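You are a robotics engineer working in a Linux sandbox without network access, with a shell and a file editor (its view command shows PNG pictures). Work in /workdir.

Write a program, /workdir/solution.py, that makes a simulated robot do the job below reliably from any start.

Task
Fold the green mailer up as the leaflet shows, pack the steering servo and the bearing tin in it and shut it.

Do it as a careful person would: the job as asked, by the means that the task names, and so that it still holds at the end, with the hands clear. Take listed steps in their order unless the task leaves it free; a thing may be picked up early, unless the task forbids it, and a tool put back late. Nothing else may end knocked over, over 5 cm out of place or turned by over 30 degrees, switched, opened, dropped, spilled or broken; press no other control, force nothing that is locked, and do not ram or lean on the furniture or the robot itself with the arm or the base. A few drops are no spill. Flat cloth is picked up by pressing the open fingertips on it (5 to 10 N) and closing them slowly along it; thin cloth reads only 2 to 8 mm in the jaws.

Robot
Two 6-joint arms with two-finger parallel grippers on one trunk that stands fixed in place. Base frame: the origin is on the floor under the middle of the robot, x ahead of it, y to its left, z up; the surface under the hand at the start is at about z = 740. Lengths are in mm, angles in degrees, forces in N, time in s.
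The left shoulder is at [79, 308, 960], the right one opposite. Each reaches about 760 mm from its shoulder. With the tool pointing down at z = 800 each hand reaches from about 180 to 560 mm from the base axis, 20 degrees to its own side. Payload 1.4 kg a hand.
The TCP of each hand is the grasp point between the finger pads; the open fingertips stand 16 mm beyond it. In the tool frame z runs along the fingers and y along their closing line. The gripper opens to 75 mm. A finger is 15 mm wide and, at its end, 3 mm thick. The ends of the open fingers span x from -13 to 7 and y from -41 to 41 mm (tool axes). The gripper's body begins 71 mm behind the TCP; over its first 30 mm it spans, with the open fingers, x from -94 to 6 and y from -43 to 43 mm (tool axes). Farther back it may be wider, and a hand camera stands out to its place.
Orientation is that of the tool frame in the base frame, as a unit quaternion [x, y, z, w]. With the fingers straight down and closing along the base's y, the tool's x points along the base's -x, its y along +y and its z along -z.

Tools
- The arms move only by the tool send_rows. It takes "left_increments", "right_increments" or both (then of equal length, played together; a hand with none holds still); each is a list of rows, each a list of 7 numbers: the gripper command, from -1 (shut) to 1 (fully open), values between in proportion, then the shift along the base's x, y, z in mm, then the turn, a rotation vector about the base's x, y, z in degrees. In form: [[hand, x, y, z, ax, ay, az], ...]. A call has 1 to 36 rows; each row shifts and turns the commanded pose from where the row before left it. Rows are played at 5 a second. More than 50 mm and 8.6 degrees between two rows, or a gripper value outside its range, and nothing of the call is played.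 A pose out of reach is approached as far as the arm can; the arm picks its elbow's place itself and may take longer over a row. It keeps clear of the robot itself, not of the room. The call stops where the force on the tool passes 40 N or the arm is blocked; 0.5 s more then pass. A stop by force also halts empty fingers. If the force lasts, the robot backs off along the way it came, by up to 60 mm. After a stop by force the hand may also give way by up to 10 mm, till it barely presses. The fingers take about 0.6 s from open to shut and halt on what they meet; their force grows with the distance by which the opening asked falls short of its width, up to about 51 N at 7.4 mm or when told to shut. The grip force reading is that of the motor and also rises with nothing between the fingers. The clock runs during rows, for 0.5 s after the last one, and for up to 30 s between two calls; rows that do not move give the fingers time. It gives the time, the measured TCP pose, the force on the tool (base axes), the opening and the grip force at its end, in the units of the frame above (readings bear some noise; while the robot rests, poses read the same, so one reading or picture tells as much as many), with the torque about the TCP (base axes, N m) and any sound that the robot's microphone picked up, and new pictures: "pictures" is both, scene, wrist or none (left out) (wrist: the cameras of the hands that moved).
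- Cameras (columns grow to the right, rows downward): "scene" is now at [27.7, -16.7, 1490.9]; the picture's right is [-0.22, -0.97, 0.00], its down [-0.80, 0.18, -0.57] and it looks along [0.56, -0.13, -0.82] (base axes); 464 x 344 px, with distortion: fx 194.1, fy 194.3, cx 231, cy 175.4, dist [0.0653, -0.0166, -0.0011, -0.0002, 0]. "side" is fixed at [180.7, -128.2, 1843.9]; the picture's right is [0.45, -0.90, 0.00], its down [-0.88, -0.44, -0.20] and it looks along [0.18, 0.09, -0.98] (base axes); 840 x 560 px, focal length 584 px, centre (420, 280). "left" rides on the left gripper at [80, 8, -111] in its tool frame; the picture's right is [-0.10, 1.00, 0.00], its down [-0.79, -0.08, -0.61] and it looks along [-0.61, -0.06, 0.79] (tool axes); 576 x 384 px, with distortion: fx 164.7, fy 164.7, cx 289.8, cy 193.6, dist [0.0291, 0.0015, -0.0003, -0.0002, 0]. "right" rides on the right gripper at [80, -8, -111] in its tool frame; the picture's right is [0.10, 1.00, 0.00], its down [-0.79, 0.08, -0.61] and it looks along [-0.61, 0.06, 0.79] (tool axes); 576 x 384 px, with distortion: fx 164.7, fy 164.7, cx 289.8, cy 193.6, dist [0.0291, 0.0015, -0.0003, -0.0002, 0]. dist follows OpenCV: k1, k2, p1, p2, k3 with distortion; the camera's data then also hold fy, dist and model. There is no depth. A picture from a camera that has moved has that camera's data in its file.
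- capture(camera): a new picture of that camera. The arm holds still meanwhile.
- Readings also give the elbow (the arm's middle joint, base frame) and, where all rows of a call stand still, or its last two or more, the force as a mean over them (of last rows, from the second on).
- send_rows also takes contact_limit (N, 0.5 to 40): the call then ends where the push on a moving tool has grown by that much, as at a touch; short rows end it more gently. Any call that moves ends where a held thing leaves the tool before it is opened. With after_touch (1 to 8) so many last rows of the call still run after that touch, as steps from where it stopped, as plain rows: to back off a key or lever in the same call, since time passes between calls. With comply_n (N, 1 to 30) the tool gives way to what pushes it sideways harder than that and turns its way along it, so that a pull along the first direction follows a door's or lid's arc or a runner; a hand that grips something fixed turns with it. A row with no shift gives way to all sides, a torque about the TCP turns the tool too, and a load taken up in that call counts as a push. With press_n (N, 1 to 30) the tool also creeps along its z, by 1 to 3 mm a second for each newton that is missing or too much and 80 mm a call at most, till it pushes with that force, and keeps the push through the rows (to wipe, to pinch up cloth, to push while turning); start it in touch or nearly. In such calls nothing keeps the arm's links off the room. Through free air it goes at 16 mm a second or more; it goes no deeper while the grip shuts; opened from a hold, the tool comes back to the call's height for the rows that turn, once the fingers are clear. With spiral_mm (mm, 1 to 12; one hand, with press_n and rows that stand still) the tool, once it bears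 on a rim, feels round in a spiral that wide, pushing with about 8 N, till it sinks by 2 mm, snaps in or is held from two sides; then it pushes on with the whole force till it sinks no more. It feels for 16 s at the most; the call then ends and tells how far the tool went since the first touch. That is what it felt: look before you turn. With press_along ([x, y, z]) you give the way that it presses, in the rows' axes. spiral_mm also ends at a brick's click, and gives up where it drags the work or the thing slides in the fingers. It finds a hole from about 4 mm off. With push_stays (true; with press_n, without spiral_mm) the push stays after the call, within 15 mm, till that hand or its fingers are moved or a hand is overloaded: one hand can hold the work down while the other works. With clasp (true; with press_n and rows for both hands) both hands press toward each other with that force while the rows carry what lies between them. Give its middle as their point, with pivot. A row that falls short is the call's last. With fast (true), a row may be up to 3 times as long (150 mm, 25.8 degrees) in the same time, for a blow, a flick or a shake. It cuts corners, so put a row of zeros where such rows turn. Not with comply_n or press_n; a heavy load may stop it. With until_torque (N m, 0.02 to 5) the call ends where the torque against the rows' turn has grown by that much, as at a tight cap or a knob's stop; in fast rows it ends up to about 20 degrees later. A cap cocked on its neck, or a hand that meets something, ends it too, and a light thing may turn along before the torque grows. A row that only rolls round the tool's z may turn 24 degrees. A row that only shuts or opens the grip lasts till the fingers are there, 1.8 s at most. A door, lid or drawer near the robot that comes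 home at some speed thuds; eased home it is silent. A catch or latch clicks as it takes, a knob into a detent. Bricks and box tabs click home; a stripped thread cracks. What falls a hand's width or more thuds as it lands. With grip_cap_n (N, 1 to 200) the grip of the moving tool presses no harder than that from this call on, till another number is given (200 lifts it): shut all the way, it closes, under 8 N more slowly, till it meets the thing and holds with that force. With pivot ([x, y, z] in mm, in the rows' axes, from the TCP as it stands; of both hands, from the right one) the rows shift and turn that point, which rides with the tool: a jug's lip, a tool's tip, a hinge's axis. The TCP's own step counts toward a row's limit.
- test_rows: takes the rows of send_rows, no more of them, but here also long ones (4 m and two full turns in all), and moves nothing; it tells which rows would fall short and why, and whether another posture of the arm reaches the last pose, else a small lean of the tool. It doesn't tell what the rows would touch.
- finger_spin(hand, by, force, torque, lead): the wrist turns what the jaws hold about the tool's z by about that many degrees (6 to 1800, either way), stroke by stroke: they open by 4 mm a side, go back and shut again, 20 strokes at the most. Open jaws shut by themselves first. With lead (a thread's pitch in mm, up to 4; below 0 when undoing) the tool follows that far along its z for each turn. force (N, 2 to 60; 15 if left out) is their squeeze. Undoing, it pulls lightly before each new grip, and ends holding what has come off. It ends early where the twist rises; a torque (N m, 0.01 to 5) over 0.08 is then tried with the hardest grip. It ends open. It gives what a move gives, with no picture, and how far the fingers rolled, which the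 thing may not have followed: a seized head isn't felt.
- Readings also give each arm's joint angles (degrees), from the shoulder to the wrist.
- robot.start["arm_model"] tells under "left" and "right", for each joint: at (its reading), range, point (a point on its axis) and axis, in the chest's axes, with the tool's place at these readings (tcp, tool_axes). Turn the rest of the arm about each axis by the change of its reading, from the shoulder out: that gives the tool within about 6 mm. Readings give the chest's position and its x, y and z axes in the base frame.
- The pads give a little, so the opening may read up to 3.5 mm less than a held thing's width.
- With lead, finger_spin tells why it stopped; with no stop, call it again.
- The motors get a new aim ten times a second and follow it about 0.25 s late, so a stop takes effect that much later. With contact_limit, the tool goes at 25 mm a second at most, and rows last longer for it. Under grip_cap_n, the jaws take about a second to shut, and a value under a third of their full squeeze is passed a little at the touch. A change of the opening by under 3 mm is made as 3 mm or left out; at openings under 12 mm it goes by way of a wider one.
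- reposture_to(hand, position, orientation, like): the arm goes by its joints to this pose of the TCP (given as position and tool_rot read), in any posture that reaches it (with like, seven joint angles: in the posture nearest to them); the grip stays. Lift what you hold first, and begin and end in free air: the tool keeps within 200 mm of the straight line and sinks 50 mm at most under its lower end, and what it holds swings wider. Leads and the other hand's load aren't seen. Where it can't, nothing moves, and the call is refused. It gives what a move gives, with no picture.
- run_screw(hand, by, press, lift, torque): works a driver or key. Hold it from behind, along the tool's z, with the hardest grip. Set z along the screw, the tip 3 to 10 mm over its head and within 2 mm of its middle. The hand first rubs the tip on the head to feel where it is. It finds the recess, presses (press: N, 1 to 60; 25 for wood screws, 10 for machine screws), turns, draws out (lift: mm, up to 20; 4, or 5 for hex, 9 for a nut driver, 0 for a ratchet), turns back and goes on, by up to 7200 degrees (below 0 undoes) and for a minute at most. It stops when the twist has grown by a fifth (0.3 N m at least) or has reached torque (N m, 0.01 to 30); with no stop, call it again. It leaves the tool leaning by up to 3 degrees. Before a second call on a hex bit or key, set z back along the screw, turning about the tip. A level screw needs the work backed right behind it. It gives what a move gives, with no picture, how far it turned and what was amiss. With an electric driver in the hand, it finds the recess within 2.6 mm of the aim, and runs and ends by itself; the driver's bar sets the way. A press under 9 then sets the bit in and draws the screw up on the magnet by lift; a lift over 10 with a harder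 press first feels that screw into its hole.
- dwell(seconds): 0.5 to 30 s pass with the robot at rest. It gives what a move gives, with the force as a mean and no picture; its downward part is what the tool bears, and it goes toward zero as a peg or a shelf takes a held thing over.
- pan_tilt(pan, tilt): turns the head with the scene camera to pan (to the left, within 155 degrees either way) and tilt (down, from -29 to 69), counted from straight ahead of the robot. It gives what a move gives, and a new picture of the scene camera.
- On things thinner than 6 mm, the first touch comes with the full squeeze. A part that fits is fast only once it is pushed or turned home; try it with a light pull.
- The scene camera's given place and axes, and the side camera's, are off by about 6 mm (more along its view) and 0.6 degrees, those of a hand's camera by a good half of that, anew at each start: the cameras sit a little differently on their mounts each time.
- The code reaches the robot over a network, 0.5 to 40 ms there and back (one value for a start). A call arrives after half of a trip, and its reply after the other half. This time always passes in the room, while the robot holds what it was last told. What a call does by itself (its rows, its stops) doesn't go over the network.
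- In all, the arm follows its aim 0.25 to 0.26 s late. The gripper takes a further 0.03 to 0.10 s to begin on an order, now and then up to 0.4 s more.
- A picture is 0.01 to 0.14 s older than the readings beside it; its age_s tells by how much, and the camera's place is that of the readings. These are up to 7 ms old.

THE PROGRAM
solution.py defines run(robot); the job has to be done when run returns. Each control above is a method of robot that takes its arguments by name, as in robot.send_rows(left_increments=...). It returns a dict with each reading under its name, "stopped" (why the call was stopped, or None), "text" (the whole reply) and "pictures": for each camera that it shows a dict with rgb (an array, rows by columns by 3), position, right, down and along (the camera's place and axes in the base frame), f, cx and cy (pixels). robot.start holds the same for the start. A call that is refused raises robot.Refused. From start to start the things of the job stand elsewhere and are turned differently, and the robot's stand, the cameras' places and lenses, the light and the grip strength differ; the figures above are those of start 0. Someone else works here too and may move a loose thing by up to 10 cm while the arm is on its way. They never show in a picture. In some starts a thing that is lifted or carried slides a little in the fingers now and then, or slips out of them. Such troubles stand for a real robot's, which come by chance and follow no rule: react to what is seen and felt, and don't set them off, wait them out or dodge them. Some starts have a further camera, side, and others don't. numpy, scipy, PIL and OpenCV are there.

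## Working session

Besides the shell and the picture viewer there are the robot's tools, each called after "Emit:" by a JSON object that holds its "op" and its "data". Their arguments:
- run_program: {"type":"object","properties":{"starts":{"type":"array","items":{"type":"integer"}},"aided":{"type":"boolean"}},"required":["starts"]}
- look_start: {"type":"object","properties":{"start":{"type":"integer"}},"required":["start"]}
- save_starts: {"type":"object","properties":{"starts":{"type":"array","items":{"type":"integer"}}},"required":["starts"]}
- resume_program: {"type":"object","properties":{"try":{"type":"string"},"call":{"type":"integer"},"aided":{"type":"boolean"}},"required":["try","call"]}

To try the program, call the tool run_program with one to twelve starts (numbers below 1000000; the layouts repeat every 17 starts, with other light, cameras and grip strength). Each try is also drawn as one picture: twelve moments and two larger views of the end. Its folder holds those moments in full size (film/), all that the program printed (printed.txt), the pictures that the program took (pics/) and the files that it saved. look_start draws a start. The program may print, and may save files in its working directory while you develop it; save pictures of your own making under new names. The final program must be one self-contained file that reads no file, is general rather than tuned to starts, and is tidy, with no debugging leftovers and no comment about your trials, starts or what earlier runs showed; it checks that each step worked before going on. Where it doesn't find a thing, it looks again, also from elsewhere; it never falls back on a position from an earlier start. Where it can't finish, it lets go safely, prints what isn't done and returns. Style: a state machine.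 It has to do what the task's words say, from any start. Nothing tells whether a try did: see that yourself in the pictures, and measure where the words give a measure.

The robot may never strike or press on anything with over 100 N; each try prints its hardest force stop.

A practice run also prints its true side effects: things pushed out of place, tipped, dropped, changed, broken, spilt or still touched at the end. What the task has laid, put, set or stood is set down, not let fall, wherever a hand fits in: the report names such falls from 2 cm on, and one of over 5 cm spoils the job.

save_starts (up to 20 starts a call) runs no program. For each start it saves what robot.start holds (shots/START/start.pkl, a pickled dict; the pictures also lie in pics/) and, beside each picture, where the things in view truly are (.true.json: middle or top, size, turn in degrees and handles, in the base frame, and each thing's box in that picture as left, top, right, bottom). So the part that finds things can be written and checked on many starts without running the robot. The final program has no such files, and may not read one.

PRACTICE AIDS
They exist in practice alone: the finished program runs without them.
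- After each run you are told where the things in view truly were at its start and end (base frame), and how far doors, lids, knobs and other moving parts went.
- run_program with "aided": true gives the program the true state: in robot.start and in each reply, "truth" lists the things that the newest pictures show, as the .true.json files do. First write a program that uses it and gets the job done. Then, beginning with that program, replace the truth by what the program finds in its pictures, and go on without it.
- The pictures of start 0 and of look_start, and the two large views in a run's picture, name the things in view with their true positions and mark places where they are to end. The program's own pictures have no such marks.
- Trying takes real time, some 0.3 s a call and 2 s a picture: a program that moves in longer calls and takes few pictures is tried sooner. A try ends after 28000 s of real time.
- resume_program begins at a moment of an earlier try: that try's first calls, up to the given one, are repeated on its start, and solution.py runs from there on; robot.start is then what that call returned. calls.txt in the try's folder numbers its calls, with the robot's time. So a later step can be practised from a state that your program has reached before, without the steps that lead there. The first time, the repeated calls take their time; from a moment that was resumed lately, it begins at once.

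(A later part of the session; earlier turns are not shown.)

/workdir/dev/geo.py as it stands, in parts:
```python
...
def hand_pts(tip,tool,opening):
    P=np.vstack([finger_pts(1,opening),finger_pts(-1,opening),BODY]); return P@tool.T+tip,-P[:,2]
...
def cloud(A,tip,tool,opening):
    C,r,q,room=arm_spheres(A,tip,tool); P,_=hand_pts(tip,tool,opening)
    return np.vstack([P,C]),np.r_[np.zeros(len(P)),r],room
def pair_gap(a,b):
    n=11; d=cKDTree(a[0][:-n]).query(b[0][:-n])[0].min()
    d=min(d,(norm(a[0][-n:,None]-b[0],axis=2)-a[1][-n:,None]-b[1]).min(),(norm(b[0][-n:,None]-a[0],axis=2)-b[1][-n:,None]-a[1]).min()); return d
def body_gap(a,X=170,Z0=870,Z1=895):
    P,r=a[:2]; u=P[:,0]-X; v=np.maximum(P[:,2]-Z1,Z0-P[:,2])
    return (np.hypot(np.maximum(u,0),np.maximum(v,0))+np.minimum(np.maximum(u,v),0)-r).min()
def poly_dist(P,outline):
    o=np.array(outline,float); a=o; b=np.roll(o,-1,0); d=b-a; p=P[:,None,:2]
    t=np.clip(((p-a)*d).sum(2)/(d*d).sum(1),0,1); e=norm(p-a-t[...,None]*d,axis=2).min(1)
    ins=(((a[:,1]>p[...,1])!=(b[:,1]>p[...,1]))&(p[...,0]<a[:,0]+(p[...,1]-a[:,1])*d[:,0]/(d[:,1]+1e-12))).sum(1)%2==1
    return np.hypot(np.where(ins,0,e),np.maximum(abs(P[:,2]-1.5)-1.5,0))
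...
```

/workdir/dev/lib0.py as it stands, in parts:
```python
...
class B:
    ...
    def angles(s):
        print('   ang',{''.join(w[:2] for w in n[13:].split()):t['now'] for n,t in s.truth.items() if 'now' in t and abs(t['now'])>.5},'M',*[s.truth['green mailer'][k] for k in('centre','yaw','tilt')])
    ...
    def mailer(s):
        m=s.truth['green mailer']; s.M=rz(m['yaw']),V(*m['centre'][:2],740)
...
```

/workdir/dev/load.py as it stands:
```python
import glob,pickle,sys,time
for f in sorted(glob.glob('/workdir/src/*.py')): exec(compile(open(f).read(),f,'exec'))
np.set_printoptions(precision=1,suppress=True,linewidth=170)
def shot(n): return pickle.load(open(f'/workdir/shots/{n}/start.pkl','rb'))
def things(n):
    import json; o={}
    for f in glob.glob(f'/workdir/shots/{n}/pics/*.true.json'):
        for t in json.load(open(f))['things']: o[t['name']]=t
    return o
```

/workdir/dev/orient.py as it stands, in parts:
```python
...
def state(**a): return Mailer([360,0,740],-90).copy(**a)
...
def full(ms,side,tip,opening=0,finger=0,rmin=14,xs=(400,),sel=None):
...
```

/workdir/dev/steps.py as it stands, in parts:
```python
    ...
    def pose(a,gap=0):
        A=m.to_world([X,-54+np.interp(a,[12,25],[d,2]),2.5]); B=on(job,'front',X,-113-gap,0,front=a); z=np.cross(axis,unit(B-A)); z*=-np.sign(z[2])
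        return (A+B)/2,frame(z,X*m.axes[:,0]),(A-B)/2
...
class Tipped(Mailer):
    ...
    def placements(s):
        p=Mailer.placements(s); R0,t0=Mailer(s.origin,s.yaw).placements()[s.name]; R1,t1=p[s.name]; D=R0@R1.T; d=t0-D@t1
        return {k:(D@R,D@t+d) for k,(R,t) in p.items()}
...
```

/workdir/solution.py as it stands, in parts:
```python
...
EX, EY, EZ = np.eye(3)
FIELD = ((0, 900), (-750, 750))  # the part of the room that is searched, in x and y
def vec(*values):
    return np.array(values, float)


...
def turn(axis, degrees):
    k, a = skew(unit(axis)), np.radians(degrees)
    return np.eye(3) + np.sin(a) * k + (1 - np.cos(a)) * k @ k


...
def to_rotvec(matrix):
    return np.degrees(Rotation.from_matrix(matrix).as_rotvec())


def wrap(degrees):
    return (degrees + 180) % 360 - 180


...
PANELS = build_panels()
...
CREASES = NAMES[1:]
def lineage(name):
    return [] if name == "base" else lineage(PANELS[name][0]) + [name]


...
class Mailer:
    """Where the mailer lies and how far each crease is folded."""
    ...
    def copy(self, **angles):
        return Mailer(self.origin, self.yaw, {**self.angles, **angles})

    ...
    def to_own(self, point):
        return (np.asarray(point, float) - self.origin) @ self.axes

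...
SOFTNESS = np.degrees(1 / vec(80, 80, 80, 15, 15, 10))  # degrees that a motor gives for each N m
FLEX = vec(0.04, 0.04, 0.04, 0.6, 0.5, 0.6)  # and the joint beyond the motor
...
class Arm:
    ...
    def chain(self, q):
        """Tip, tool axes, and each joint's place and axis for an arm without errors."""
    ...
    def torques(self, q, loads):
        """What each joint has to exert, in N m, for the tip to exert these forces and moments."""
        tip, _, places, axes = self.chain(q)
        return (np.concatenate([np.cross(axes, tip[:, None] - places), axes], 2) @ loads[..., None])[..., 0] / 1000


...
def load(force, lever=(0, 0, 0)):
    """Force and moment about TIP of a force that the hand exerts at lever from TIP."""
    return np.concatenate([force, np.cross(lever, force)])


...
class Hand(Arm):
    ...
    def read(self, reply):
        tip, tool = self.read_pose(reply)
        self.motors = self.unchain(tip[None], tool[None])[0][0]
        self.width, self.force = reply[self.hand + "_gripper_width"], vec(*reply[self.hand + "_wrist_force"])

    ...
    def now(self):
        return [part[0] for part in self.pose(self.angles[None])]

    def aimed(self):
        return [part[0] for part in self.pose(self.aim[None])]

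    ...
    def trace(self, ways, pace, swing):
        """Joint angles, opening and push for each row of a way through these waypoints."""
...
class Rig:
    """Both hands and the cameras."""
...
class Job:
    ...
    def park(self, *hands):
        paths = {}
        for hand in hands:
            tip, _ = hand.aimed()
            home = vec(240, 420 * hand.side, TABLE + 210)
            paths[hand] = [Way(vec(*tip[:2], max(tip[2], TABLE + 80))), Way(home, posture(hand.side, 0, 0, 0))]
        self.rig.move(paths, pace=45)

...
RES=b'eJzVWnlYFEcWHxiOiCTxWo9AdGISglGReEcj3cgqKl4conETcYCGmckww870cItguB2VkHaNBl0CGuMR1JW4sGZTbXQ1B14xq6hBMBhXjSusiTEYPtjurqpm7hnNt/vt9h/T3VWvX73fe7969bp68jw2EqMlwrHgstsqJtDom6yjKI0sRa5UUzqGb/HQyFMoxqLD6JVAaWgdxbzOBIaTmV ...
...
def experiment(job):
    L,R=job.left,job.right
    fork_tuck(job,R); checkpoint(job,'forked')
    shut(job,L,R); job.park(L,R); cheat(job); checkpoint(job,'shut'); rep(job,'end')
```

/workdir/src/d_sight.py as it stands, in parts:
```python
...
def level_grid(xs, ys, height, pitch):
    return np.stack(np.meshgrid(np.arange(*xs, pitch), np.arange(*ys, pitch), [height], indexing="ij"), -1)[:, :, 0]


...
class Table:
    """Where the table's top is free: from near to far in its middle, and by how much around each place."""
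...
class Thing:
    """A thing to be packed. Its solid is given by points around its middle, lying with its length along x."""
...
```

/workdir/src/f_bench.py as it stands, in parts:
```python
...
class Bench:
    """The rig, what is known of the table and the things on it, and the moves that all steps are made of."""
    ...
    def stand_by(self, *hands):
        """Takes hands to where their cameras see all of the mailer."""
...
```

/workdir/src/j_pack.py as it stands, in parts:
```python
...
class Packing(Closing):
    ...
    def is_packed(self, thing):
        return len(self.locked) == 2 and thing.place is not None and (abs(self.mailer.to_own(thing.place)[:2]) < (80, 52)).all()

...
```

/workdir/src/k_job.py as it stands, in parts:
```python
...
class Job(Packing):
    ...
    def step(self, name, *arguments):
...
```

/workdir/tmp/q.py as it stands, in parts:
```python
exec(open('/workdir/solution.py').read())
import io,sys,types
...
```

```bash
        self.go(hand, Way(m.to_world([-15 * far, 285, 5])), Way(m.to_world([10 * far, 238, 5]), rows=5), Way(rows=1))
        self.go(hand, *map(way, range(9, 73, 3)), Way(rows=2))
        self.rig.wait(10)
        m.angles["back"] = 34
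        self.go(hand, *[way(a, 0) for a in range(67, 26, -5)], Way(m.to_world([-15 * far, 290, 100])))
        self.lift_off(holder, 100)

    def fold_back(self):
        m, hand, holder = self.mailer, self.left, self.right

        def way(angle, effort=1, gap=0):
            tool = self.lean(hand, 60, np.interp(angle, [40, 90], [8.6, -5.2]), np.interp(angle, [40, 80, 140], [-15, -8, -42]))
            pushing = self.behind("back", angle, "lid", np.interp(angle, [65, 100], [-100, -50]), 172, tool, effort, gap)
            down = -m.copy(back=angle).placements()["back"][0][:, 1]
            return pushing._replace(push=pushing.push + 0.5 * norm(pushing.push) * down)

        start, out = min(m.angles["back"], 65), self.outward(hand)
        self.press(holder, m.to_world([112, -25, CARD]), self.lean(holder, 50, 6, -5), 21)
        first = way(start - 10, 0, 4)
        self.approach(hand, first.tip + 70 * out + 15 * EZ, first.tool, 0)
        self.go(hand, Way(first.tip, rows=5), *map(way, np.arange(start - 6, 151, 4)), Way(rows=2))
        self.rig.wait(20)
        m.angles["back"] = 85
        self.go(hand, *[way(a, 0) for a in range(144, 69, -6)], Way(way(72).tip + 90 * out + 10 * EZ))
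        self.lift_off(holder, 50)

    def fold_ears(self, hand, walls):
        m, holder, s, out = self.mailer, self.other(hand), -hand.side, 45 * self.outward(hand)

        def way(wall, angle, effort=1, gap=0):
            name, y, leans = (wall + "_ear" + hand.mark, *((72, [-20, 5, 17]) if wall == "back" else (-72, [22, 0, -12])))
            tool = self.lean(hand, np.interp(angle, [30, 90], [28, 36]), np.interp(angle, [20, 90, 135], leans), -78)
            return self.behind(name, angle, name, 125 * s, y, tool, effort, gap)

        self.press(holder, m.to_world([-20 * s, 10, CARD]), self.lean(holder, 35, 12, 88), 15)
        for wall in walls:
            first = way(wall, 0, 0, 9)
            if wall == walls[0]:
                self.approach(hand, first.tip + 1.3 * out + 50 * EZ, first.tool, 0)
            self.descend(hand, first.tip + out, first.tool, 10)
            self.go(hand, Way(first.tip, rows=4), Way(rows=1), *[way(wall, a) for a in range(0, 139, 6)], Way(rows=2))
            self.rig.wait(12)
            m.angles[wall + "_ear" + hand.mark] = 84
            self.go(hand, *[way(wall, a, 0) for a in range(130, 59, -10)], Way(way(wall, 60).tip + 1.3 * out + 10 * EZ))
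        self.lift_off(holder, 8)

    def make_side(self, hand):
        """Raises a side wall, rolls it over the ears and clicks its tabs into the base."""
        holder, outer = self.other(hand), "outer" + hand.mark
        tool, cracked = self.lean(holder, 30, 6, 90), self.mailer.angles[outer] > 9
        if not cracked:
            self.press(hand, self.mailer.to_world([-128 * hand.side, -10, CARD]), self.lean(hand, 50, 36, -27), 12)
        grip = self.grip_front(holder, 47 * hand.side, 20, tool, upright=True, check=cracked)
        if not cracked:
            self.crack_side(hand, self.tipping(outer, grip, tool, 0.8))
        self.go(holder, Way(push=-8 * EZ), Way(rows=1))
        self.observe([hand])
        if self.mailer.angles[outer] < 6:
            raise Trouble(f"the {hand.hand} side flap still lies flat")
        if self.mailer.angles["back"] < 82:
            self.right_back(hand)
        self.roll_side(hand)
        self.click_side(hand)
        self.release_front(holder)

    def crack_side(self, hand, way):
        """Tips the box by its front wall while the hand holds its side flap down."""
        m, tipper, s = self.mailer, self.other(hand), -hand.side
        self.go(tipper, *[way(a, np.interp(a, [0, 16, 28], [0, 3, 2])) for a in np.arange(2, 48, 2.5)], Way(rows=2))
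        self.rig.wait(6)
        self.go(tipper, *[way(a, 0) for a in np.linspace(43, 24, 5)])
        self.go(hand, Way(push=RELAXED, rows=4), Way(m.to_world([130 * s, -14, 28]), rows=3), Way(rows=1),
                Way(m.to_world([165 * s, -30, 60]), rows=3), Way(m.to_world([220 * s, -10, 110])))
        self.go(tipper, *[way(a, 0) for a in np.linspace(20, 0, 6)])
        m.angles["outer" + hand.mark] = 14

    def right_back(self, hand):
        """Pushes the back wall upright by a wing, so that the side wall can roll over its ear."""
        m, out, tool = self.mailer, self.outward(hand), self.lean(hand, 55, -5, -10)

        def way(angle, effort, gap=0):
            return self.behind("back", angle, "wing" + hand.mark, -103 * hand.side, 168, tool, effort, gap)

        first = way(min(m.angles["back"], 76) - 6, 0, 3)
        self.approach(hand, first.tip + 60 * out, tool, 0)
        self.go(hand, Way(first.tip, rows=4), *[way(a, 0.3) for a in range(72, 93, 4)], Way(rows=2))
        m.angles["back"] = 86
        self.go(hand, *[way(a, 0) for a in range(88, 75, -4)], Way(way(76, 0).tip + 90 * out))

    def roll_side(self, hand):
        """One finger carries the flap's end up, over and down; the other comes down outside the wall."""
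        m, s, out = self.mailer, -hand.side, self.outward(hand)
        outer, top, inner = [name + hand.mark for name in ("outer", "top", "inner")]

        def way(a):
            rolled = m.copy(**{outer: min(a, 91), top: np.clip(a - 91, 0, 90), inner: max(a - 181, 0)})
            tool = self.lean(hand, np.interp(a, [30, 90, 165, 200, 240], [50, 42, 35, 15, 0]),
                             np.interp(a, [25, 70], [8, 30]), np.interp(a, [90, 200], [-10, 0]))
            normal, across = rolled.normal(inner), toward(tool[:, 1], out)
            pad = rolled.point(inner, 197 * s, -8) - normal * (6 * abs(tool[:, 0] @ normal) + max(0, -3 * across @ normal))
            pad[2] = max(pad[2] - np.interp(a, [215, 240, 255], [0, 4, 0]), TABLE + 6 + stand_off(tool, EZ))
            room = (92.2 + np.interp(a, [180, 215, 245, 270], [14, 8, 6, 0]) - s * m.to_own(pad)[0]) / (across @ out)
            opening = np.interp(a, [45, 95], [0, 72]) if a < 150 else np.clip(room, 0, 72)
            force = np.interp(a, [10, 90, 112, 125, 180], [0.3, 1, 3.5, 1.8, 2.5]) * normal
            if a > 181:
                force = np.interp(a, [180, 200, 215, 240], [2.5, 4, 2.5, 0]) * normal * EZ
            return Way(pad + across * opening / 2, tool, opening, force, rows=1)

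        start = min(m.angles[outer], 60)
        first = way(start - 7)
        self.approach(hand, first.tip + 50 * out + 70 * EZ, first.tool, first.opening)
        self.go(hand, Way(first.tip + 45 * out + 4 * EZ), Way(first.tip + 38 * out, rows=2))
        self.go(hand, Way(first.tip, rows=5), Way(rows=1))
        for angles in (np.linspace(start - 3, 90, 22), np.linspace(95, 165, 15), np.linspace(169, 200, 9), np.linspace(206, 245, 8)):
            self.go(hand, *map(way, angles), Way(rows=2))
        m.angles.update({outer: 89, top: 80, inner: 99})

    def click_side(self, hand):
        """Squeezes the double wall, then slides down it with an ever lighter grip till its tabs click."""
        m, tool = self.mailer, self.lean(hand, 0, 30, 0)

        def astride(width, height, opening, push=0):
            return Way(m.to_world([-hand.side * (92.2 - width / 2), -8, height]), tool, opening, -push * EZ, rows=2)

        self.rig.heard = ""
        self.go(hand, astride(28, 22, 28), astride(20, 18, 20), astride(10, 18, 0), Way(rows=7), grip_cap_n=FULL_GRIP)
        for lower, grip in enumerate((10, 6, 4, 2.5, 1.5)):
            if self.rig.heard.count("click") >= 2:
                break
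            self.go(hand, astride(10, 17 - lower, 0, grip), Way(rows=3), grip_cap_n=grip)
        if "click" in self.rig.heard:
            self.locked.add(hand)
        self.go(hand, astride(10, 22, 0), astride(10, 24, 35), Way(rows=2))
        clear = hand.aimed()[0] + 62 * EZ - 15 * m.axes[:, 1]
        self.go(hand, Way(clear), Way(clear + 110 * self.outward(hand) + 18 * EZ, self.lean(hand, 15, 15, 0)), grip_cap_n=FULL_GRIP)


E
cat > src/i_lid.py <<'E'
# ------------------------------------------------------------------ steps: the lid

TUCK_FOLD = 122  # how far the tuck flap is bent while the lid comes down


def cradle(mailer, flap, x, y, tool, gap):
    """A waypoint with one finger on the outer face of a flap of the lid and the other gap behind the lid."""
    normal, lid = mailer.normal(flap), mailer.normal("lid")
    across = toward(tool[:, 1], -lid)
    pad = mailer.point(flap, x, y) - normal * (6 * abs(tool[:, 0] @ normal) + max(0, -3 * across @ normal))
    opening = min(60, ((pad - mailer.point("lid", 0, 113)) @ lid + gap + 6 * abs(tool[:, 0] @ lid)) / -(across @ lid))
    return Way(pad + across * opening / 2, tool, opening, rows=1)


class Closing(Folding):
    """The wings, the tuck flap and the lid."""

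    def fold_wing(self, hand):
        """Pinches a wing against the lid."""
        m, holder, out = self.mailer, self.other(hand), self.outward(hand)
        wing, tool = "wing" + hand.mark, self.lean(hand, 58, 0, 90)

        def way(angle, effort=1):
            folded = m.copy(**{wing: angle})
            force = effort * np.interp(angle, [0, 15, 30, 110, 130], [0, 4, 2, 3, 0]) * folded.normal(wing)
            gap = np.interp(angle, [0, 85, 110, 130], [45, 20, 10, 0])
            return cradle(folded, wing, -115 * hand.side, 174, tool, gap)._replace(push=force)

        self.press(holder, m.to_world([0, -8, CARD]), self.lean(holder, 30, 10, 90), 15)
        first = way(-14, 0)
        self.approach(hand, first.tip + 70 * out + vec(-40, 0, 20), tool, first.opening)
        self.go(hand, Way(first.tip + 50 * out), Way(first.tip, rows=4), Way(rows=1))
        for angles in (range(-8, 41, 4), range(46, 107, 6), np.linspace(111, 151, 9)):
            self.go(hand, *map(way, angles), Way(rows=2))
        self.rig.wait(15)
        m.angles[wing] = 87
        self.go(hand, *[way(a, 0) for a in range(143, 69, -12)], Way(way(71).tip + 70 * out + 10 * EZ))
        self.go(holder, Way(push=RELAXED, rows=3), Way(m.to_world([0, -33, 80])))

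    def beside_lid(self, hand, angle):
        """Tool axes for reaching in from the side to the lid's end, rolled by that angle with the lid."""
        return turn(self.mailer.axes[:, 0], angle) @ self.lean(hand, 53, 0, 90)

    def crack_tuck(self):
        """Takes the tuck flap by its faces and twists it forward."""
        m, hand, holder = self.mailer, self.right, self.left

        def way(angle, effort=1):
            bent = m.copy(lid=m.angles["lid"] + effort * np.interp(angle, [0, 15, 40, 80], [0, 2, -2, -8]), tuck=angle)
            tool = self.beside_lid(hand, bent.angles["back"] - 90 + bent.angles["lid"] + angle)
            push = np.interp(angle, [0, 15, 80], [0, 1.5, 3]) * m.axes[:, 1] - np.interp(angle, [0, 8], [0, 3]) * EZ
            return Way(bent.point("tuck", 48, 250, CARD / 2), tool, push=effort * push, rows=1)

        self.grip_front(holder, -53, 20, self.lean(holder, 27, 0, 90), opening=25)
        self.go(holder, Way(push=-5 * EZ), Way(rows=1))
        first = way(m.angles["tuck"], 0)
        self.approach(hand, first.tip + 80 * self.outward(hand) + vec(-40, 0, 35), first.tool, 40)
        self.go(hand, Way(first.tip - 40 * first.tool[:, 2]), Way(first.tip, rows=4), Way(opening=0, rows=2), Way(rows=3))
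        if not 1 < hand.width < 9:
            raise Trouble("the tuck flap isn't in the jaws")
        self.go(hand, *map(way, np.arange(m.angles["tuck"] + 4, 79, 4)), Way(rows=2))
        self.rig.wait(6)
        last, m.angles["tuck"] = way(42, 0), 38
        self.go(hand, *[way(a, 0) for a in (64, 57, 49, 42)], Way(opening=25, rows=2), Way(last.tip - 55 * last.tool[:, 2]))
        self.release_front(holder)

    def shut(self):
        """One hand bends the tuck flap in, the other takes it over and lowers the lid, the first presses it home."""
        self.fork_tuck(self.right)
        self.lower_lid(self.left)
        self.press_lid(self.right, self.left)

    def fork_tuck(self, hand):
        """Bends the tuck flap down with one finger on its face and the other before its edge."""
        m = self.mailer
        lid, start = m.angles["lid"], m.angles["tuck"]

        def way(angle, lower, force, slack):
            bent, lag = m.copy(lid=lid + lower, tuck=angle), np.interp(angle, [40, 90, TUCK_FOLD], [62, 66, 80])
            tool, flap = self.beside_lid(hand, m.angles["back"] - 90 + lid + lower + angle - lag), bent.placements()["tuck"][0]
            opening = 23 * np.sin(np.radians(lag)) + 3 * np.cos(np.radians(lag)) + slack
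            pad = bent.point("tuck", -42 * hand.side, 247.5) - flap[:, 2] * 6 * abs(tool[:, 0] @ flap[:, 2])
            push = force * unit(np.interp(angle, [80, 115], [0.15, 0.3]) * m.axes[:, 1] - EZ)
            return Way(pad + toward(tool[:, 1], flap[:, 1]) * opening / 2, tool, opening, push, rows=1)

        def bending(angle):
            lower = np.interp(angle - start, [0, 8, 60], [2, 6, 5])
            return way(angle, lower, np.interp(angle - start, [0, 10, 36, 62, 84], [1, 2.5, 3.4, 3.8, 4.6]), 1.5)

        first = way(start, 0, 0, 9)
        up = toward(unit(np.cross(m.axes[:, 0], first.tool[:, 1])), EZ)
        self.approach(hand, first.tip + 35 * up + 90 * self.outward(hand), first.tool, first.opening)
        self.confirm(hand)
        self.go(hand, Way(first.tip + 35 * up), Way(first.tip + 8 * up, rows=4), Way(rows=1))
        self.rig.settle([hand])
        for angles in np.array_split(np.linspace(start, TUCK_FOLD, 22), 5):
            self.go(hand, *map(bending, angles), Way(rows=2))
        m.angles.update(tuck=TUCK_FOLD, lid=lid + 5)

    def lower_lid(self, hand):
        """Takes the bent flap and the lid between the fingers and carries them down till the flap is in the box."""
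        m, helper, out = self.mailer, self.other(hand), self.outward(hand)

        def way(lid):
            lowered = m.copy(lid=lid)
            push = np.interp(lid, [3, 15, 25], [0, 1, 0]) * lowered.normal("lid") - np.interp(lid, [18, 35, 55], [6, 3, 2]) * EZ
            return cradle(lowered, "tuck", -45 * hand.side, 253, self.beside_lid(hand, 0.87 * lid - 22), 0)._replace(push=push)

        first = way(m.angles["lid"])
        up = toward(unit(np.cross(m.axes[:, 0], first.tool[:, 1])), EZ)
        self.approach(hand, first.tip + 70 * out + 45 * up, first.tool, first.opening + 24)
        self.go(hand, Way(first.tip + 10 * out + 36 * up), Way(first.tip, rows=4), Way(rows=1))
        self.rig.settle([hand])
        self.go(hand, Way(opening=first.opening, rows=4), Way(push=-3 * EZ, rows=2))
        (tip, tool), normal = helper.aimed(), m.normal("tuck")
        self.go(helper, Way(push=RELAXED, rows=2), Way(tip - 18 * normal, rows=3),
                Way(tip - 40 * normal - 110 * out, turn(m.axes[:, 0], -30) @ tool))
        for angles in (np.linspace(m.angles["lid"] + 6, 30, 8), np.linspace(34, 54, 6), np.linspace(57, 68, 4)):
            self.go(hand, *map(way, angles), Way(rows=2))
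        m.angles["lid"] = 68

    def press_lid(self, hand, carrier=None):
        """Presses the lid down flat; a hand that carries it lets go once it is held."""
        m, tool, start = self.mailer, self.lean(hand, 50, 0, 90), self.mailer.angles["lid"]

        def way(angle, effort):
            return self.behind("lid", angle, "lid", -35 * hand.side, 180, tool, effort)

        first = way(start - 8, 0)
        self.go(hand, Way(first.tip + 60 * self.outward(hand) + 50 * EZ, tool, 0), Way(first.tip, rows=4), way(start - 4, 1), way(start, 1), Way(rows=1))
        if carrier:
            (tip, axes), out = carrier.aimed(), self.outward(carrier)
            self.go(carrier, Way(opening=carrier.opening + 12, push=RELAXED, rows=3),
                    Way(tip + 45 * out - 10 * axes[:, 2], opening=carrier.opening + 16, rows=5),
                    Way(tip + 110 * out - 10 * axes[:, 2] + 20 * EZ, turn(m.axes[:, 0], -15) @ axes))
        self.go(hand, *[way(a, 2) for a in np.linspace(start + 2, 90, 8)], Way(push=-10 * EZ), Way(rows=2))
        self.rig.wait(15)
        m.angles.update(lid=90, tuck=90)
        self.lift_off(hand, 60)


E
cat > src/j_pack.py <<'E'
# ------------------------------------------------------------------ steps: the things

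class Packing(Closing):
    """Finding the things, putting them out of the way, and putting them in the box."""

    def seek(self, thing):
        """Looks over the table with the scene camera, then with each hand's."""
        self.park(*self.hands)
        if thing.spot(self.rig.survey(), vec(450, 0), 600, 4):
            return
        for hand in self.hands:
            for x, y in ((380, 400), (450, 260), (300, 230)):
                self.go(hand, hand.eased(vec(x, y * hand.side, TABLE + 200), posture(hand.side, 10, 0, 30), 0), Way(rows=2), pace=40)
                if thing.spot(self.rig.look(hand), vec(x + 100, (y - 100) * hand.side), 250, 3):
                    return
            self.park(hand)
        raise Trouble(f"the {thing.name} isn't in sight")

    def grasp_on(self, hand, thing):
        """The best waypoint for taking the thing across its width, the fingers sloping by 35 degrees."""
        ways = [turn(EZ, thing.yaw + a) @ EX for a in (range(0, 360, 15) if thing.round else (0, 180))]
        away = (thing.place - self.mailer.origin) / max(norm(thing.place - self.mailer.origin), 1)
        near = np.interp(norm(thing.place - self.mailer.origin), [200, 350], [1.5, 0.2])
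        for way in sorted(ways, key=lambda way: way @ (near * away - EX)):
            grasp = Way(thing.place + 2 * way + 6 * EZ, frame(0.7 * way - EZ, -way), 70)
            if hand.reaches([grasp, grasp._replace(tip=grasp.tip + 80 * EZ)], 8):
                return grasp
        raise Trouble(f"the {thing.name} is out of reach")

    def pick(self, thing):
        """Looks at the thing from just above till it lies as aimed at, and takes it. Gives the hand."""
        hand = self.left if thing.place[1] > self.mailer.origin[1] else self.right
        grasp = self.grasp_on(hand, thing)
        self.approach(hand, grasp.tip + 90 * EZ, grasp.tool, grasp.opening)
        for _ in range(5):
            self.go(hand, Way(grasp.tip + 42 * EZ, grasp.tool), Way(rows=1))
            self.rig.settle([hand])
            view, aimed = self.rig.look(hand), grasp
            if not (thing.spot(view, thing.place, 130, 2) and thing.spot(view, thing.place, 10, 1)):
                raise Trouble(f"the {thing.name} isn't where it was seen")
            grasp = self.grasp_on(hand, thing)
            if norm(grasp.tip - aimed.tip) < 6 and norm(to_rotvec(grasp.tool @ aimed.tool.T)) < 16:
                break
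        else:
            raise Trouble(f"the {thing.name} doesn't lie still")
        self.go(hand, Way(grasp.tip + 24 * EZ, grasp.tool, rows=3), Way(grasp.tip, rows=4), Way(rows=1))
        self.load = hand, thing, grasp
        self.carry(Way(opening=0, rows=2), Way(rows=5), grip_cap_n=20)
        return hand

    def carry(self, *ways, **options):
        """Moves the hand that holds a thing and checks that it still does."""
        hand, thing, _ = self.load
        self.go(hand, *ways, **options)
        if not thing.width - 12 < hand.width < thing.width + 14:
            self.load, thing.place = None, None
            raise Trouble(f"the {thing.name} isn't in the jaws")

    def set_down(self, tip):
        """Lowers the held thing onto what lies under it, lets go and rises."""
        hand, thing, _ = self.load
        self.carry(Way(tip, rows=4), Way(push=-4 * EZ), Way(rows=1))
        self.load, thing.place = None, vec(*tip[:2], TABLE)
        thing.yaw = np.degrees(np.arctan2(*hand.aimed()[1][1::-1, 0]))
        self.go(hand, Way(opening=hand.width + 10, push=RELAXED, rows=2), Way(rows=2))
        self.go(hand, Way(tip + 30 * EZ), Way(tip + 75 * EZ), grip_cap_n=FULL_GRIP)

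    def clear(self, thing):
        """Carries a thing, just over the table, to a free place at the side."""
        hand = self.pick(thing)
        grid, room = self.table.grid, self.table.room
        astray = np.maximum(0, 70 - room) * 10 + np.maximum(0, 430 - hand.side * grid[..., 1]) * 3
        astray += 0.3 * norm(grid - vec(390, 440 * hand.side, TABLE), axis=2) + 3 * np.maximum(0, abs(grid[..., 0] - 390) - 70)
        spot = grid[np.unravel_index(astray.argmin(), astray.shape)] + 6 * EZ
        self.carry(Way(hand.aimed()[0] + 12 * EZ, rows=3), Way(spot + 12 * EZ, posture(hand.side, 0, 35, 0)), Way(rows=1))
        self.set_down(spot)

    def is_packed(self, thing):
        return len(self.locked) == 2 and thing.place is not None and (abs(self.mailer.to_own(thing.place)[:2]) < (80, 52)).all()

    def pack(self, thing):
        m, hand = self.mailer, self.pick(thing)
        s, taken = -hand.side, [m.to_own(other.place)[0] for other in self.things if self.is_packed(other)]
        x, steep = 28 * (-np.sign(taken[0]) if taken else s), self.lean(hand, 0, 27, 0)
        beside, over, spot = m.to_world([190 * s, -25, 92]), m.to_world([x, -25, 92]), m.to_world([x, 4, 9])
        tip, _ = hand.aimed()
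        rise = 14 if s * m.to_own(tip)[0] > 190 else 86
        self.carry(Way(tip + rise * EZ, rows=4), Way(vec(*beside[:2], tip[2] + rise), self.lean(hand, 0, 35, 0)))
        self.carry(Way(beside, steep), Way(rows=1))
        self.confirm(hand)
        self.carry(Way(over), Way(spot + 70 * EZ, self.lean(hand, -4, 35, 0)), Way(spot + 18 * EZ), Way(rows=1))
        self.rig.settle([hand], 2.5)
        self.set_down(spot)
        self.go(hand, Way(over, steep), Way(beside))

    def put_back(self):
        """Sets a held thing down where it was taken from."""
        hand, _, grasp = self.load
        tip, _ = hand.aimed()
        self.carry(Way(vec(*tip[:2], TABLE + 92)), Way(vec(*grasp.tip[:2], TABLE + 92)), Way(grasp.tip + 20 * EZ, grasp.tool))
        self.set_down(grasp.tip)


E
cat > src/k_job.py <<'E'
# ------------------------------------------------------------------ the state machine

class Job(Packing):
    """Each state is a method with its arguments. INSPECT picks the next step from what it sees;
    a step leads back to INSPECT, or to RECOVER if it meets with trouble."""

    TRIES = {"learn": 4, "slide": 10, "spin": 5, "crack_front": 8, "shift": 10, "seek": 8, "inspect": 150, "recover": 25}

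    def __init__(self, robot):
        super().__init__(robot)
        self.cracked, self.locked, self.load = set(), set(), None
        self.tries, self.last_seen = Counter(), None
        self.state = ("learn",)

    def run(self):
        while self.state[0] not in ("done", "give_up"):
            self.state = self.step(*self.state)

    def step(self, name, *arguments):
        key = (name, *[a for a in arguments if isinstance(a, (Hand, Thing))])
        self.tries[key] += 1
        if self.tries[key] > self.TRIES.get(name, 4):
            return "give_up", name
        try:
            return getattr(self, name)(*arguments) or ("inspect",)
        except (Trouble, self.rig.robot.Refused) as trouble:
            print(f"{name}: {trouble}")
            return ("recover",)

    def recover(self):
        """Lets go, gets the hands clear and finds the mailer again from afar."""
        if self.load:
            self.put_back()
        self.rig.move({hand: [Way(push=RELAXED), Way(opening=min(hand.width + 14, 75) if hand.width > 1 else 0, rows=3)]
                       for hand in self.hands}, grip_cap_n=FULL_GRIP)
        self.park(*self.hands)
        if self.table is None:
            return ("learn",)
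        self.mailer = search_place(self.mailer, [self.rig.survey()])
        return ("inspect",)

    def inspect(self):
        scene = self.observe(self.hands, *[self.last_seen] if self.last_seen else [])
        self.last_seen = self.mailer.copy()
        if self.mailer.angles["lid"] < 20:
            for thing in filter(self.is_packed, self.things):
                thing.spot(scene, self.mailer.origin, 75, 2, 0.2)
        return self.next_flat() or self.next_wall() or self.next_lid() or ("done",)

    def off(self, goal, distance, angle):
        return norm(goal.origin - self.mailer.origin) > distance or abs(wrap(goal.yaw - self.mailer.yaw)) > angle

    def short_of(self, crease, good, enough, *key):
        """Whether a crease needs more folding: below good at first, below enough after two tries."""
        return self.mailer.angles[crease] < (good if self.tries[key] < 2 else enough)

    def next_flat(self):
        """The steps for which the mailer lies sideways."""
        angles = self.mailer.angles
        if angles["back"] > 22:
            return None
        for thing in self.things:
            if thing.place is None:
                return "seek", thing
            if abs(thing.place[1]) < 375:
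                return "clear", thing
        goal = self.sideways()
        if angles["front"] < 45 and self.off(goal, 20, 180):
            return ("slide",)
        if angles["front"] < 45 and self.off(goal, np.inf, 7):
            return ("spin",)
        if angles["front"] < 6:
            return ("crack_front",)
        if self.short_of("front", 78, 70, "fold_front"):
            return ("fold_front",)
        if "back" in self.cracked:
            return ("raise_back",)
        return ("shift", goal) if self.off(goal, 30, 10) else ("crack_back",)

    def next_wall(self):
        """The steps that make the box, with its lid at the back."""
        angles = self.mailer.angles
        self.locked = {hand for hand in self.locked if angles["outer" + hand.mark] > 75}
        if len(self.locked) == 2:
            return None
        bare = all(angles[name] < 45 for name in CREASES if "ear" in name)
        if bare and self.short_of("back", 78, 68, "fold_back"):
            goal = self.work_place(-90, 355, 245)
            return ("shift", goal) if self.off(goal, 18, 6) else ("fold_back",)
        goal = self.work_place(-90, 400, 170)
        if self.off(goal, 15, 5):
            return "shift", goal
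        open_sides = [hand for hand in (self.right, self.left) if hand not in self.locked]
        for hand in open_sides:
            walls = [wall for wall in ("back", "front") if self.short_of(f"{wall}_ear{hand.mark}", 68, 55, "fold_ears", hand)]
            if walls:
                return "fold_ears", hand, walls
        return "make_side", open_sides[0]

    def next_lid(self):
        """Packing and shutting."""
        angles = self.mailer.angles
        if angles["lid"] > 55:
            return ("press_lid", self.right) if angles["lid"] < 85 else None
        goal = self.work_place(-90, 400, 170)
        if self.off(goal, 20, 6):
            return "shift", goal
        for hand in (self.right, self.left):
            if self.short_of("wing" + hand.mark, 80, 70, "fold_wing", hand):
                return "fold_wing", hand
        for thing in self.things:
            if thing.place is None:
                return "seek", thing
            if not self.is_packed(thing):
                return "pack", thing
        return ("crack_tuck",) if angles["tuck"] < 28 else ("shut",)


E
cat > src/z_run.py <<'E'
def run(robot):
    Job(robot).run()
E
python3 - <<'E'
p='/workdir/src/d_sight.py'; s=open(p).read()
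s=s.replace('''    def find(self, view, around, span, pitch):
        """Looks for the thing within span of a place. Gives how well it matches, its place and its yaw."""''','''    def spot(self, view, around, span, pitch, enough=0.42):
        """Looks for the thing within span of a place, and tells whether it is there. If not, its place is unknown."""''')
s=s.replace('''        score, yaw, row, column = best
        return score, vec(*grid[row + half, column + half, :2], TABLE), yaw
''','''        self.match, self.yaw, row, column = best
        self.place = vec(*grid[row + half, column + half, :2], TABLE) if self.match > enough else None
        return self.place is not None
''')
s=s.replace("self.place, self.yaw = None, 0.0","self.place, self.yaw, self.match = None, 0.0, 0.0")
s=s.replace('''        for thing in things:
            free |= norm((self.grid - thing.place)[..., :2], axis=2) < 55
''','''        for place in [thing.place for thing in things if thing.place is not None]:
            free |= norm(self.grid - place, axis=2) < 55
''')
open(p,'w').write(s)
p='/workdir/src/b_card.py'; s=open(p).read()
s=s.replace("CREASES = NAMES[1:]\n","CREASES = NAMES[1:]\nCREASE_LENGTHS = dict(front=175, back=175, lid=158, front_ear=54, back_ear=54)\n")
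open(p,'w').write(s)
E
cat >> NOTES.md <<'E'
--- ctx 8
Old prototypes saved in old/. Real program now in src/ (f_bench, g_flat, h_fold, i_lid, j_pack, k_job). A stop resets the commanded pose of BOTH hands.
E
```

```text
(no output)
```

```bash
cd /workdir && rm -f dev/x*.py dev/e?.py dev/lib0.py dev/lib1.py dev/steps.py && cat > dev/harness.py <<'E'
# ---- dev harness
import pickle,base64,zlib,traceback,sys,io,types
np.set_printoptions(precision=1,suppress=True,linewidth=170)
LOG=[]
def say(*a): LOG.append(' '.join(map(str,a)))
def fmt(v): return '('+','.join('%.0f'%x for x in v)+')'
class Tap:
    def __init__(s,robot):
        s.r=robot; s.start=robot.start; s.Refused=robot.Refused; s.n=0; s.log=[]; s.truth={}; s.gauge=None; s.obs=[]; s.eat(robot.start,'start',{})
    def eat(s,r,name,k):
        for x in r.get('truth') or []: s.truth[x['name']]=dict(x,n=s.n)
        st=[f for f in traceback.extract_stack() if f.name not in('f','eat','go','move','play','take','<listcomp>','run','dev_step','step','<module>') and 'solution' in f.filename]
        s.log.append(dict(n=s.n,name=name,at='>'.join(f.name for f in st[-3:]),r={a:b for a,b in r.items() if a not in('pictures','text','arm_model')},rows=len(k.get('left_increments') or k.get('right_increments') or [])))
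    def __getattr__(s,name):
        if name.startswith('__'): raise AttributeError(name)
        def f(**k):
            r=getattr(s.r,name)(**k); s.n+=1; s.eat(r,name,k)
            if r.get('heard'): say('    %d heard'%s.n,r['heard'])
            if r.get('stopped'): say('    %d'%s.n,s.log[-1]['at'],r['stopped'][8:80])
            return r
        return f
    def true_mailer(s):
        m=s.truth['green mailer']; o=Mailer([*m['centre'][:2],740],m['yaw'])
        for n,t in s.truth.items():
            if 'now' in t:
                w=n[13:].replace('wall top','top').replace(' wall','').replace('lid wing','wing').replace(' flap','').split()
                o.angles['_'.join(w[1:])+w[0][0].upper() if w[0] in('left','right') else w[0]]=t['now']
        return o
class _U(pickle.Unpickler):
    def find_class(s,mod,name): return globals()[name] if mod=='sol' else super().find_class(mod,name)
def ab(c): return c.replace('front_ear','fe').replace('back_ear','be').replace('outer','o').replace('inner','i').replace('wing','w').replace('top','t')
def compare(job,tag=''):
    tap=job.rig.robot; m=job.mailer; last=tap.__dict__.setdefault('last',{})
    if 'green mailer' not in tap.truth: return say('   ',tag,fmt(m.origin),'%.0f'%m.yaw,' '.join('%s=%.0f'%(ab(c),a) for c,a in m.angles.items() if abs(a)>3))
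    t=tap.true_mailer()
    if tap.gauge is None: tap.gauge=(m.origin-t.origin,wrap(m.yaw-t.yaw),t.origin); say('    gauge',tap.gauge[0],'%.1f'%tap.gauge[1])
    e=m.origin-tap.gauge[0]-tap.gauge[2]-turn(EZ,tap.gauge[1])@(t.origin-tap.gauge[2]); out=''
    for c in CREASES:
        if abs(t.angles[c]-last.get(c,0))>2.5 or abs(m.angles[c]-t.angles[c])>5: out+=' %s=%.0f(%+.0f)'%(ab(c),t.angles[c],m.angles[c]-t.angles[c]); last[c]=t.angles[c]
    tl=tap.truth['green mailer']['tilt']
    say('   ',tag,fmt(m.origin[:2]),'%.0f'%m.yaw,'e'+fmt(e[:2]),'%.1f'%(wrap(m.yaw-t.yaw)-tap.gauge[1]),('TILT%.0f'%tl if tl>1 else '')+out)
def rep(job,tag,*hands):
    tap=job.rig.robot; m=job.mailer; out=''; last=tap.__dict__.setdefault('last',{})
    for h in hands:
        tap.capture(camera=h.hand); tip,tool=h.now()
        out+=' %s%s e%s r%s F%s w%.0f'%(h.mark,fmt(m.to_own(tip)),fmt((tip-h.aimed()[0])@m.axes),fmt(to_rotvec(tool@h.aimed()[1].T)@m.axes),fmt(h.force@m.axes),h.width)
    t=tap.true_mailer()
    for c in CREASES:
        if abs(t.angles[c]-last.get(c,0))>1.5: out+=' %s=%.0f'%(ab(c),t.angles[c]); last[c]=t.angles[c]
    say('     ',tap.n,tag,out,fmt(t.origin[:2]),'%.0f'%t.yaw,'t%.0f'%tap.truth['green mailer']['tilt'])
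STOP=lambda job: False
TRACE=()
def install():
    mod=types.ModuleType('sol'); sys.modules['sol']=mod
    for c in (Job,Rig,Hand,Mailer,Way,Thing,Table): c.__module__='sol'; setattr(mod,c.__name__,c)
    obs,spot,conf,go=Bench.observe,Thing.spot,Bench.confirm,Bench.go
    survey,look=Rig.survey,Rig.look
    def noted(f,cam):
        def g(rig,*a):
            v=f(rig,*a); v.n=rig.robot.n; rig.robot.obs.append(('view',v.n,cam or a[0].hand,v.position,v.axes)); return v
        return g
    Rig.survey,Rig.look=noted(survey,'scene'),noted(look,None)
    def observe(job,hands,*earlier):
        guess=[job.mailer.copy(),*earlier]; tap=job.rig.robot
        try: return obs(job,hands,*earlier)
        finally:
            tap.obs.append(('observe',tap.n,len(hands)+1,[(g.origin,g.yaw,g.angles) for g in guess],dict(tap.truth),tap.gauge)); compare(job)
    def confirm(job,hand):
        m=job.mailer; job.rig.robot.obs.append(('confirm',job.rig.robot.n+1,(m.origin,m.yaw,dict(m.angles)))); conf(job,hand)
    def spot_(th,view,around,span,*a):
        ok=spot(th,view,around,span,*a); t=TAP.truth.get(th.name)
        TAP.obs.append(('spot',view.n,th.name,around,span,t,TAP.gauge))
        if span!=130 or not ok: say('    spot',view.n,th.name[:5],span,'%.2f'%th.match,fmt(th.place[:2]) if ok else None,('e'+fmt((th.place-t['centre']-(TAP.gauge or [0])[0])[:2])+' %.0f'%((th.yaw-t['yaw']+90)%180-90)*(not th.round)) if ok and t else '')
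        return ok
    def go_(job,hand,*w,**o):
        go(job,hand,*w,**o); f=sys._getframe(1)
        if f.f_code.co_name in TRACE: rep(job,'%s:%d'%(f.f_code.co_name,f.f_lineno-f.f_code.co_firstlineno),hand)
    Bench.observe,Bench.confirm,Thing.spot,Bench.go=observe,confirm,spot_,go_
def dev_step(job):
    tap=job.rig.robot; name=job.state[0]; job.rig.robot=None
    pickle.dump(zlib.compress(pickle.dumps((tap.n,tap.truth,tap.gauge,job))),open('ck_%04d_%s.pkl'%(tap.n,name),'wb')) if job.table else None; job.rig.robot=tap
    if name!='inspect': say(tap.n,name,*[getattr(a,'hand',None) or getattr(a,'name',None) or '' for a in job.state[1:]])
    job.state=job.step(*job.state)
    if name=='learn' and job.table: say('    table',job.table.near,job.table.far); compare(job)
def run(robot):
    global TAP,print
    TAP=tap=Tap(robot); install(); real=print; print=lambda *a:say('  !!',tap.n,*a)
    try:
        if RES:
            tap.n,tap.truth,tap.gauge,job=_U(io.BytesIO(zlib.decompress(base64.b64decode(RES)))).load(); job.rig.robot=tap; tap.log[0]['n']=tap.n
            tap.last=dict(tap.true_mailer().angles) if tap.truth else {}
        else: job=Job(tap)
        if 'experiment' in globals(): experiment(job)
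        else:
            while job.state[0] not in('done','give_up') and not STOP(job): dev_step(job)
            if job.state[0] not in('done','give_up'): job.state,keep=('finished',)+job.state,job.state; job.state=keep; job.rig.robot=None; pickle.dump(zlib.compress(pickle.dumps((tap.n,tap.truth,tap.gauge,job))),open('ck_%04d_end.pkl'%tap.n,'wb'))
            say(tap.n,'END',job.state[:2] if job.state[0]=='give_up' else job.state[0])
    except Exception: say(traceback.format_exc())
    finally:
        pickle.dump(tap.log,open('log.pkl','wb')); pickle.dump(tap.obs,open('obs.pkl','wb')); open('log.txt','w').write('\n'.join(LOG)+'\n'); real(LOG[-1][-300:])
E
cat > dev/mk.py <<'E'
"""mk.py [-r run call] [-x 'python code' | -f file] | final : builds solution.py"""
import sys,glob,pickle,base64
a=sys.argv[1:]; files=sorted(glob.glob('/workdir/src/*.py'))
if a==['final']: open('/workdir/solution.py','w').write(''.join(open(f).read() for f in files)); sys.exit()
pre='RES=None\n'; post=''
if '-r' in a:
    i=a.index('-r'); f=sorted(glob.glob('/workdir/runs/%s*/ck_%04d_*'%(a[i+1].zfill(3),int(a[i+2]))))[0]; print(f)
    pre='RES=%r\n'%base64.b64encode(pickle.load(open(f,'rb')))
if '-f' in a: post+=open(a[a.index('-f')+1]).read()
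if '-x' in a: post+=a[a.index('-x')+1]+'\n'
open('/workdir/solution.py','w').write(''.join(open(f).read() for f in files if 'z_run' not in f)+pre+open('/workdir/dev/harness.py').read()+post)
E
cat > dev/dry.py <<'E'
"""dry.py layouts [last-state]: kinematic run of the whole state machine; prints tight gaps"""
import traceback
exec(open('/workdir/dev/load.py').read()); exec(open('/workdir/dev/geo.py').read())
NEAR={6:260,9:245,10:305,12:305,4:255,7:230}; FAR={0:710,5:585,14:590,16:585,13:630,3:630}
found={}
def where():
    st=[f for f in traceback.extract_stack() if '/src/' in f.filename and f.name not in('go','step','run')]; return '>'.join(f.name for f in st[:3])+':%d'%st[min(2,len(st)-1)].lineno
def dry_move(self,paths,pace=30,swing=7,**o):
    tr={h:h.trace(w,pace,swing) for h,w in paths.items()}; n=max(len(t[0]) for t in tr.values()); W=where(); m=JOB.mailer
    free=not any(abs(t[2]).max()>0 for t in tr.values()) or 'withdraw' in W or 'park' in W or 'stand_by' in W
    def note(k,v,i):
        lim=45 if k=='pair' else 25 if 'body' in k else 5 if '.J' in k else -1 if 'tip' in k else 10
        if v<lim and v<found.get((W,k),(1e9,))[0]: found[W,k]=(v,i,n,N)
    for i in range(n):
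        cl={}
        for h in self.hands:
            q,op,pu=[a[min(i,len(a)-1)] for a in tr[h]] if h in tr else (h.aim,h.opening,h.push)
            tip,tool=[a[0] for a in h.pose(q[None])]
            qc=q+(SOFTNESS+FLEX)*h.torques(q[None],pu[None])[0]; tc,Rc=[a[0] for a in h.chain(qc[None])[:2]]
            cl[h]=cloud(h,tc,Rc,op); s=h.mark
            if h not in tr: continue
            rm=np.minimum(qc-h.limits[:,0],h.limits[:,1]-qc); note(s+'.J%d'%(rm.argmin()+1),rm.min(),i); note(s+'.body',body_gap(cl[h]),i)
            c=cloud(h,tip,tool,op); hh=np.r_[hand_pts(tip,tool,op)[1],np.full(11,300)]
            note(s+'.table',((c[0][:,2]-c[1]-740)[hh>25]).min(),i)
            if JOB.table: note(s+'.leaflet',(JOB.table.far+.2*(c[0][:,2]-740)-c[0][:,0]-c[1])[(abs(c[0][:,1])<300)&(c[0][:,2]<1050)].min(initial=99),i)
            for th in JOB.things:
                if th.place is not None and 'pack' not in W and 'clear' not in W and not JOB.is_packed(th): note(s+'.'+th.name[:5],(np.hypot(np.maximum(norm(c[0][:,:2]-th.place[:2],axis=1)-28,0),np.maximum(c[0][:,2]-760,0))-c[1]).min(),i)
            if m and free:
              for nm,(R_,t) in m.placements().items():
                if all(abs(m.angles[k])<1 for k in lineage(nm)): continue
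                d=poly_dist((c[0]-t)@R_,PANELS[nm][3])-c[1]; note(s+'.'+nm,d[hh>25].min(),i)
                if any(k in W for k in('approach','withdraw','stand_by','park','pack')): note(s+'.tip-'+nm,d[hh<=25].min()-8,i)
        note('pair',pair_gap(*cl.values()),i)
    for h,t in tr.items():
        h.aim,h.opening,h.push=t[0][-1],t[1][-1],t[2][-1]; h.motors=h.aim+FLEX*h.torques(h.aim[None],h.push[None])[0]; h.heading=np.zeros(6)
        h.width=JOB.load[1].width if JOB.load else max(h.opening,3)
    self.heard='click, click'
Rig.move=dry_move; Rig.settle=Rig.wait=Rig.look=Rig.survey=lambda *a,**k:None
Bench.confirm=lambda *a:None; Bench.observe=lambda job,hands,*e: job.stand_by(*hands)
def spot(th,*a): return True
Thing.spot=spot
def learn(job):
    T=things(N); job.park(*job.hands); t=T['green mailer']; job.mailer=Mailer([*t['centre'][:2],740],t['yaw'])
    for th in job.things: th.place=vec(*T[th.name]['centre'][:2],740); th.yaw=T[th.name]['yaw']
    job.table=tb=Table.__new__(Table); tb.near=NEAR.get(N,190); tb.far=FAR.get(N,700); tb.grid=level_grid(*FIELD,740,5); tb.room=np.full(tb.grid.shape[:2],99.)
Job.learn=learn
def recover(job): return ('give_up',)
Job.recover=recover
class Fake:
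    Refused=KeyError
for N in eval(sys.argv[1]):
    f=Fake(); f.start=shot(N); JOB=Job(f); seq=[]
    while JOB.state[0] not in('done','give_up',*sys.argv[2:]):
        if JOB.state[0]!='inspect': seq.append(JOB.state[0])
        JOB.state=JOB.step(*JOB.state)
    print(N,' '.join(seq),JOB.state[0])
by={}
for (W,k),(v,i,n,N) in found.items(): by.setdefault(W,[]).append('%s %.0f@%d/%d#%d'%(k,v,i,n,N))
for W,l in by.items(): print(' ',W,'; '.join(l))
E
time python3 dev/dry.py [15]
```

```text
15 learn clear slide spin crack_front fold_front crack_back raise_back shift fold_back shift fold_ears fold_ears make_side make_side fold_wing fold_wing pack pack crack_tuck shut done
  inspect>stand_by>withdraw:52 L.body 5@7/15#15; pair 31@0/20#15
  spin:98 pair 35@29/32#15
  spin:100 pair 41@0/3#15
  spin>lift_off:105 pair 31@7/8#15
  crack_front:32 L.body 24@0/7#15
  fold_front:46 R.front 0@0/13#15; R.front_earR 0@0/13#15
  crack_back>grip_front:119 R.front 5@6/10#15
  raise_back>approach:87 L.body 12@7/10#15
  raise_back:77 L.body 14@0/4#15; L.steer 3@2/4#15
  raise_back:79 L.table 9@5/7#15; L.steer 2@0/7#15
  raise_back:83 L.tuck 0@6/12#15; L.body 21@11/12#15
  fold_back:102 L.wingL 0@2/17#15; L.lid 0@7/17#15
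  fold_ears:122 R.back_earR 0@0/10#15; R.wingR 6@4/10#15; R.front_earR 0@0/10#15; L.back_earL 0@0/10#15; L.wingL 6@4/10#15; L.front_earL 0@0/10#15
  make_side>press:101 R.table 7@1/6#15; L.table 7@1/6#15
  make_side>grip_front:119 L.front 2@6/10#15; R.front 2@6/10#15
  make_side>crack_side:150 R.table 7@0/14#15; L.table 7@0/14#15
  make_side>crack_side:152 L.front 2@5/6#15; R.front 2@5/6#15
  make_side>roll_side:191 R.innerR 6@4/6#15; L.innerL 6@4/6#15
  make_side>click_side:204 R.outerR 0@1/13#15; R.topR 0@4/13#15; R.innerR 1@5/13#15; R.front_earR 0@1/13#15; L.outerL 0@1/13#15; L.topL 0@4/13#15; L.innerL 1@5/13#15; L.front_earL 0@1/13#15
  make_side>click_side:211 R.outerR 3@0/6#15; R.topR 0@0/6#15; R.innerR 1@1/6#15; R.front_earR 1@0/6#15; L.outerL 3@0/6#15; L.topL 0@0/6#15; L.innerL 1@1/6#15; L.front_earL 1@0/6#15
  fold_wing>press:99 L.front 5@4/6#15; R.front 5@4/6#15
  fold_wing:32 R.wingR 8@5/7#15; L.wingL 8@5/7#15
  fold_wing:37 R.lid 0@0/10#15; R.tuck 1@0/10#15; R.wingR 0@0/10#15; L.lid 0@0/10#15; L.tuck 1@0/10#15; L.wingL 0@0/10#15
  pack>set_down:66 R.wingR 7@0/4#15
  crack_tuck>grip_front:119 L.topL 10@3/10#15; L.innerL 9@3/10#15; L.front 4@6/10#15
  crack_tuck:58 R.tuck 7@8/12#15
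  crack_tuck:64 R.tuck 7@3/8#15
real	0m32.840s
user	0m32.725s
sys	0m0.120s
```

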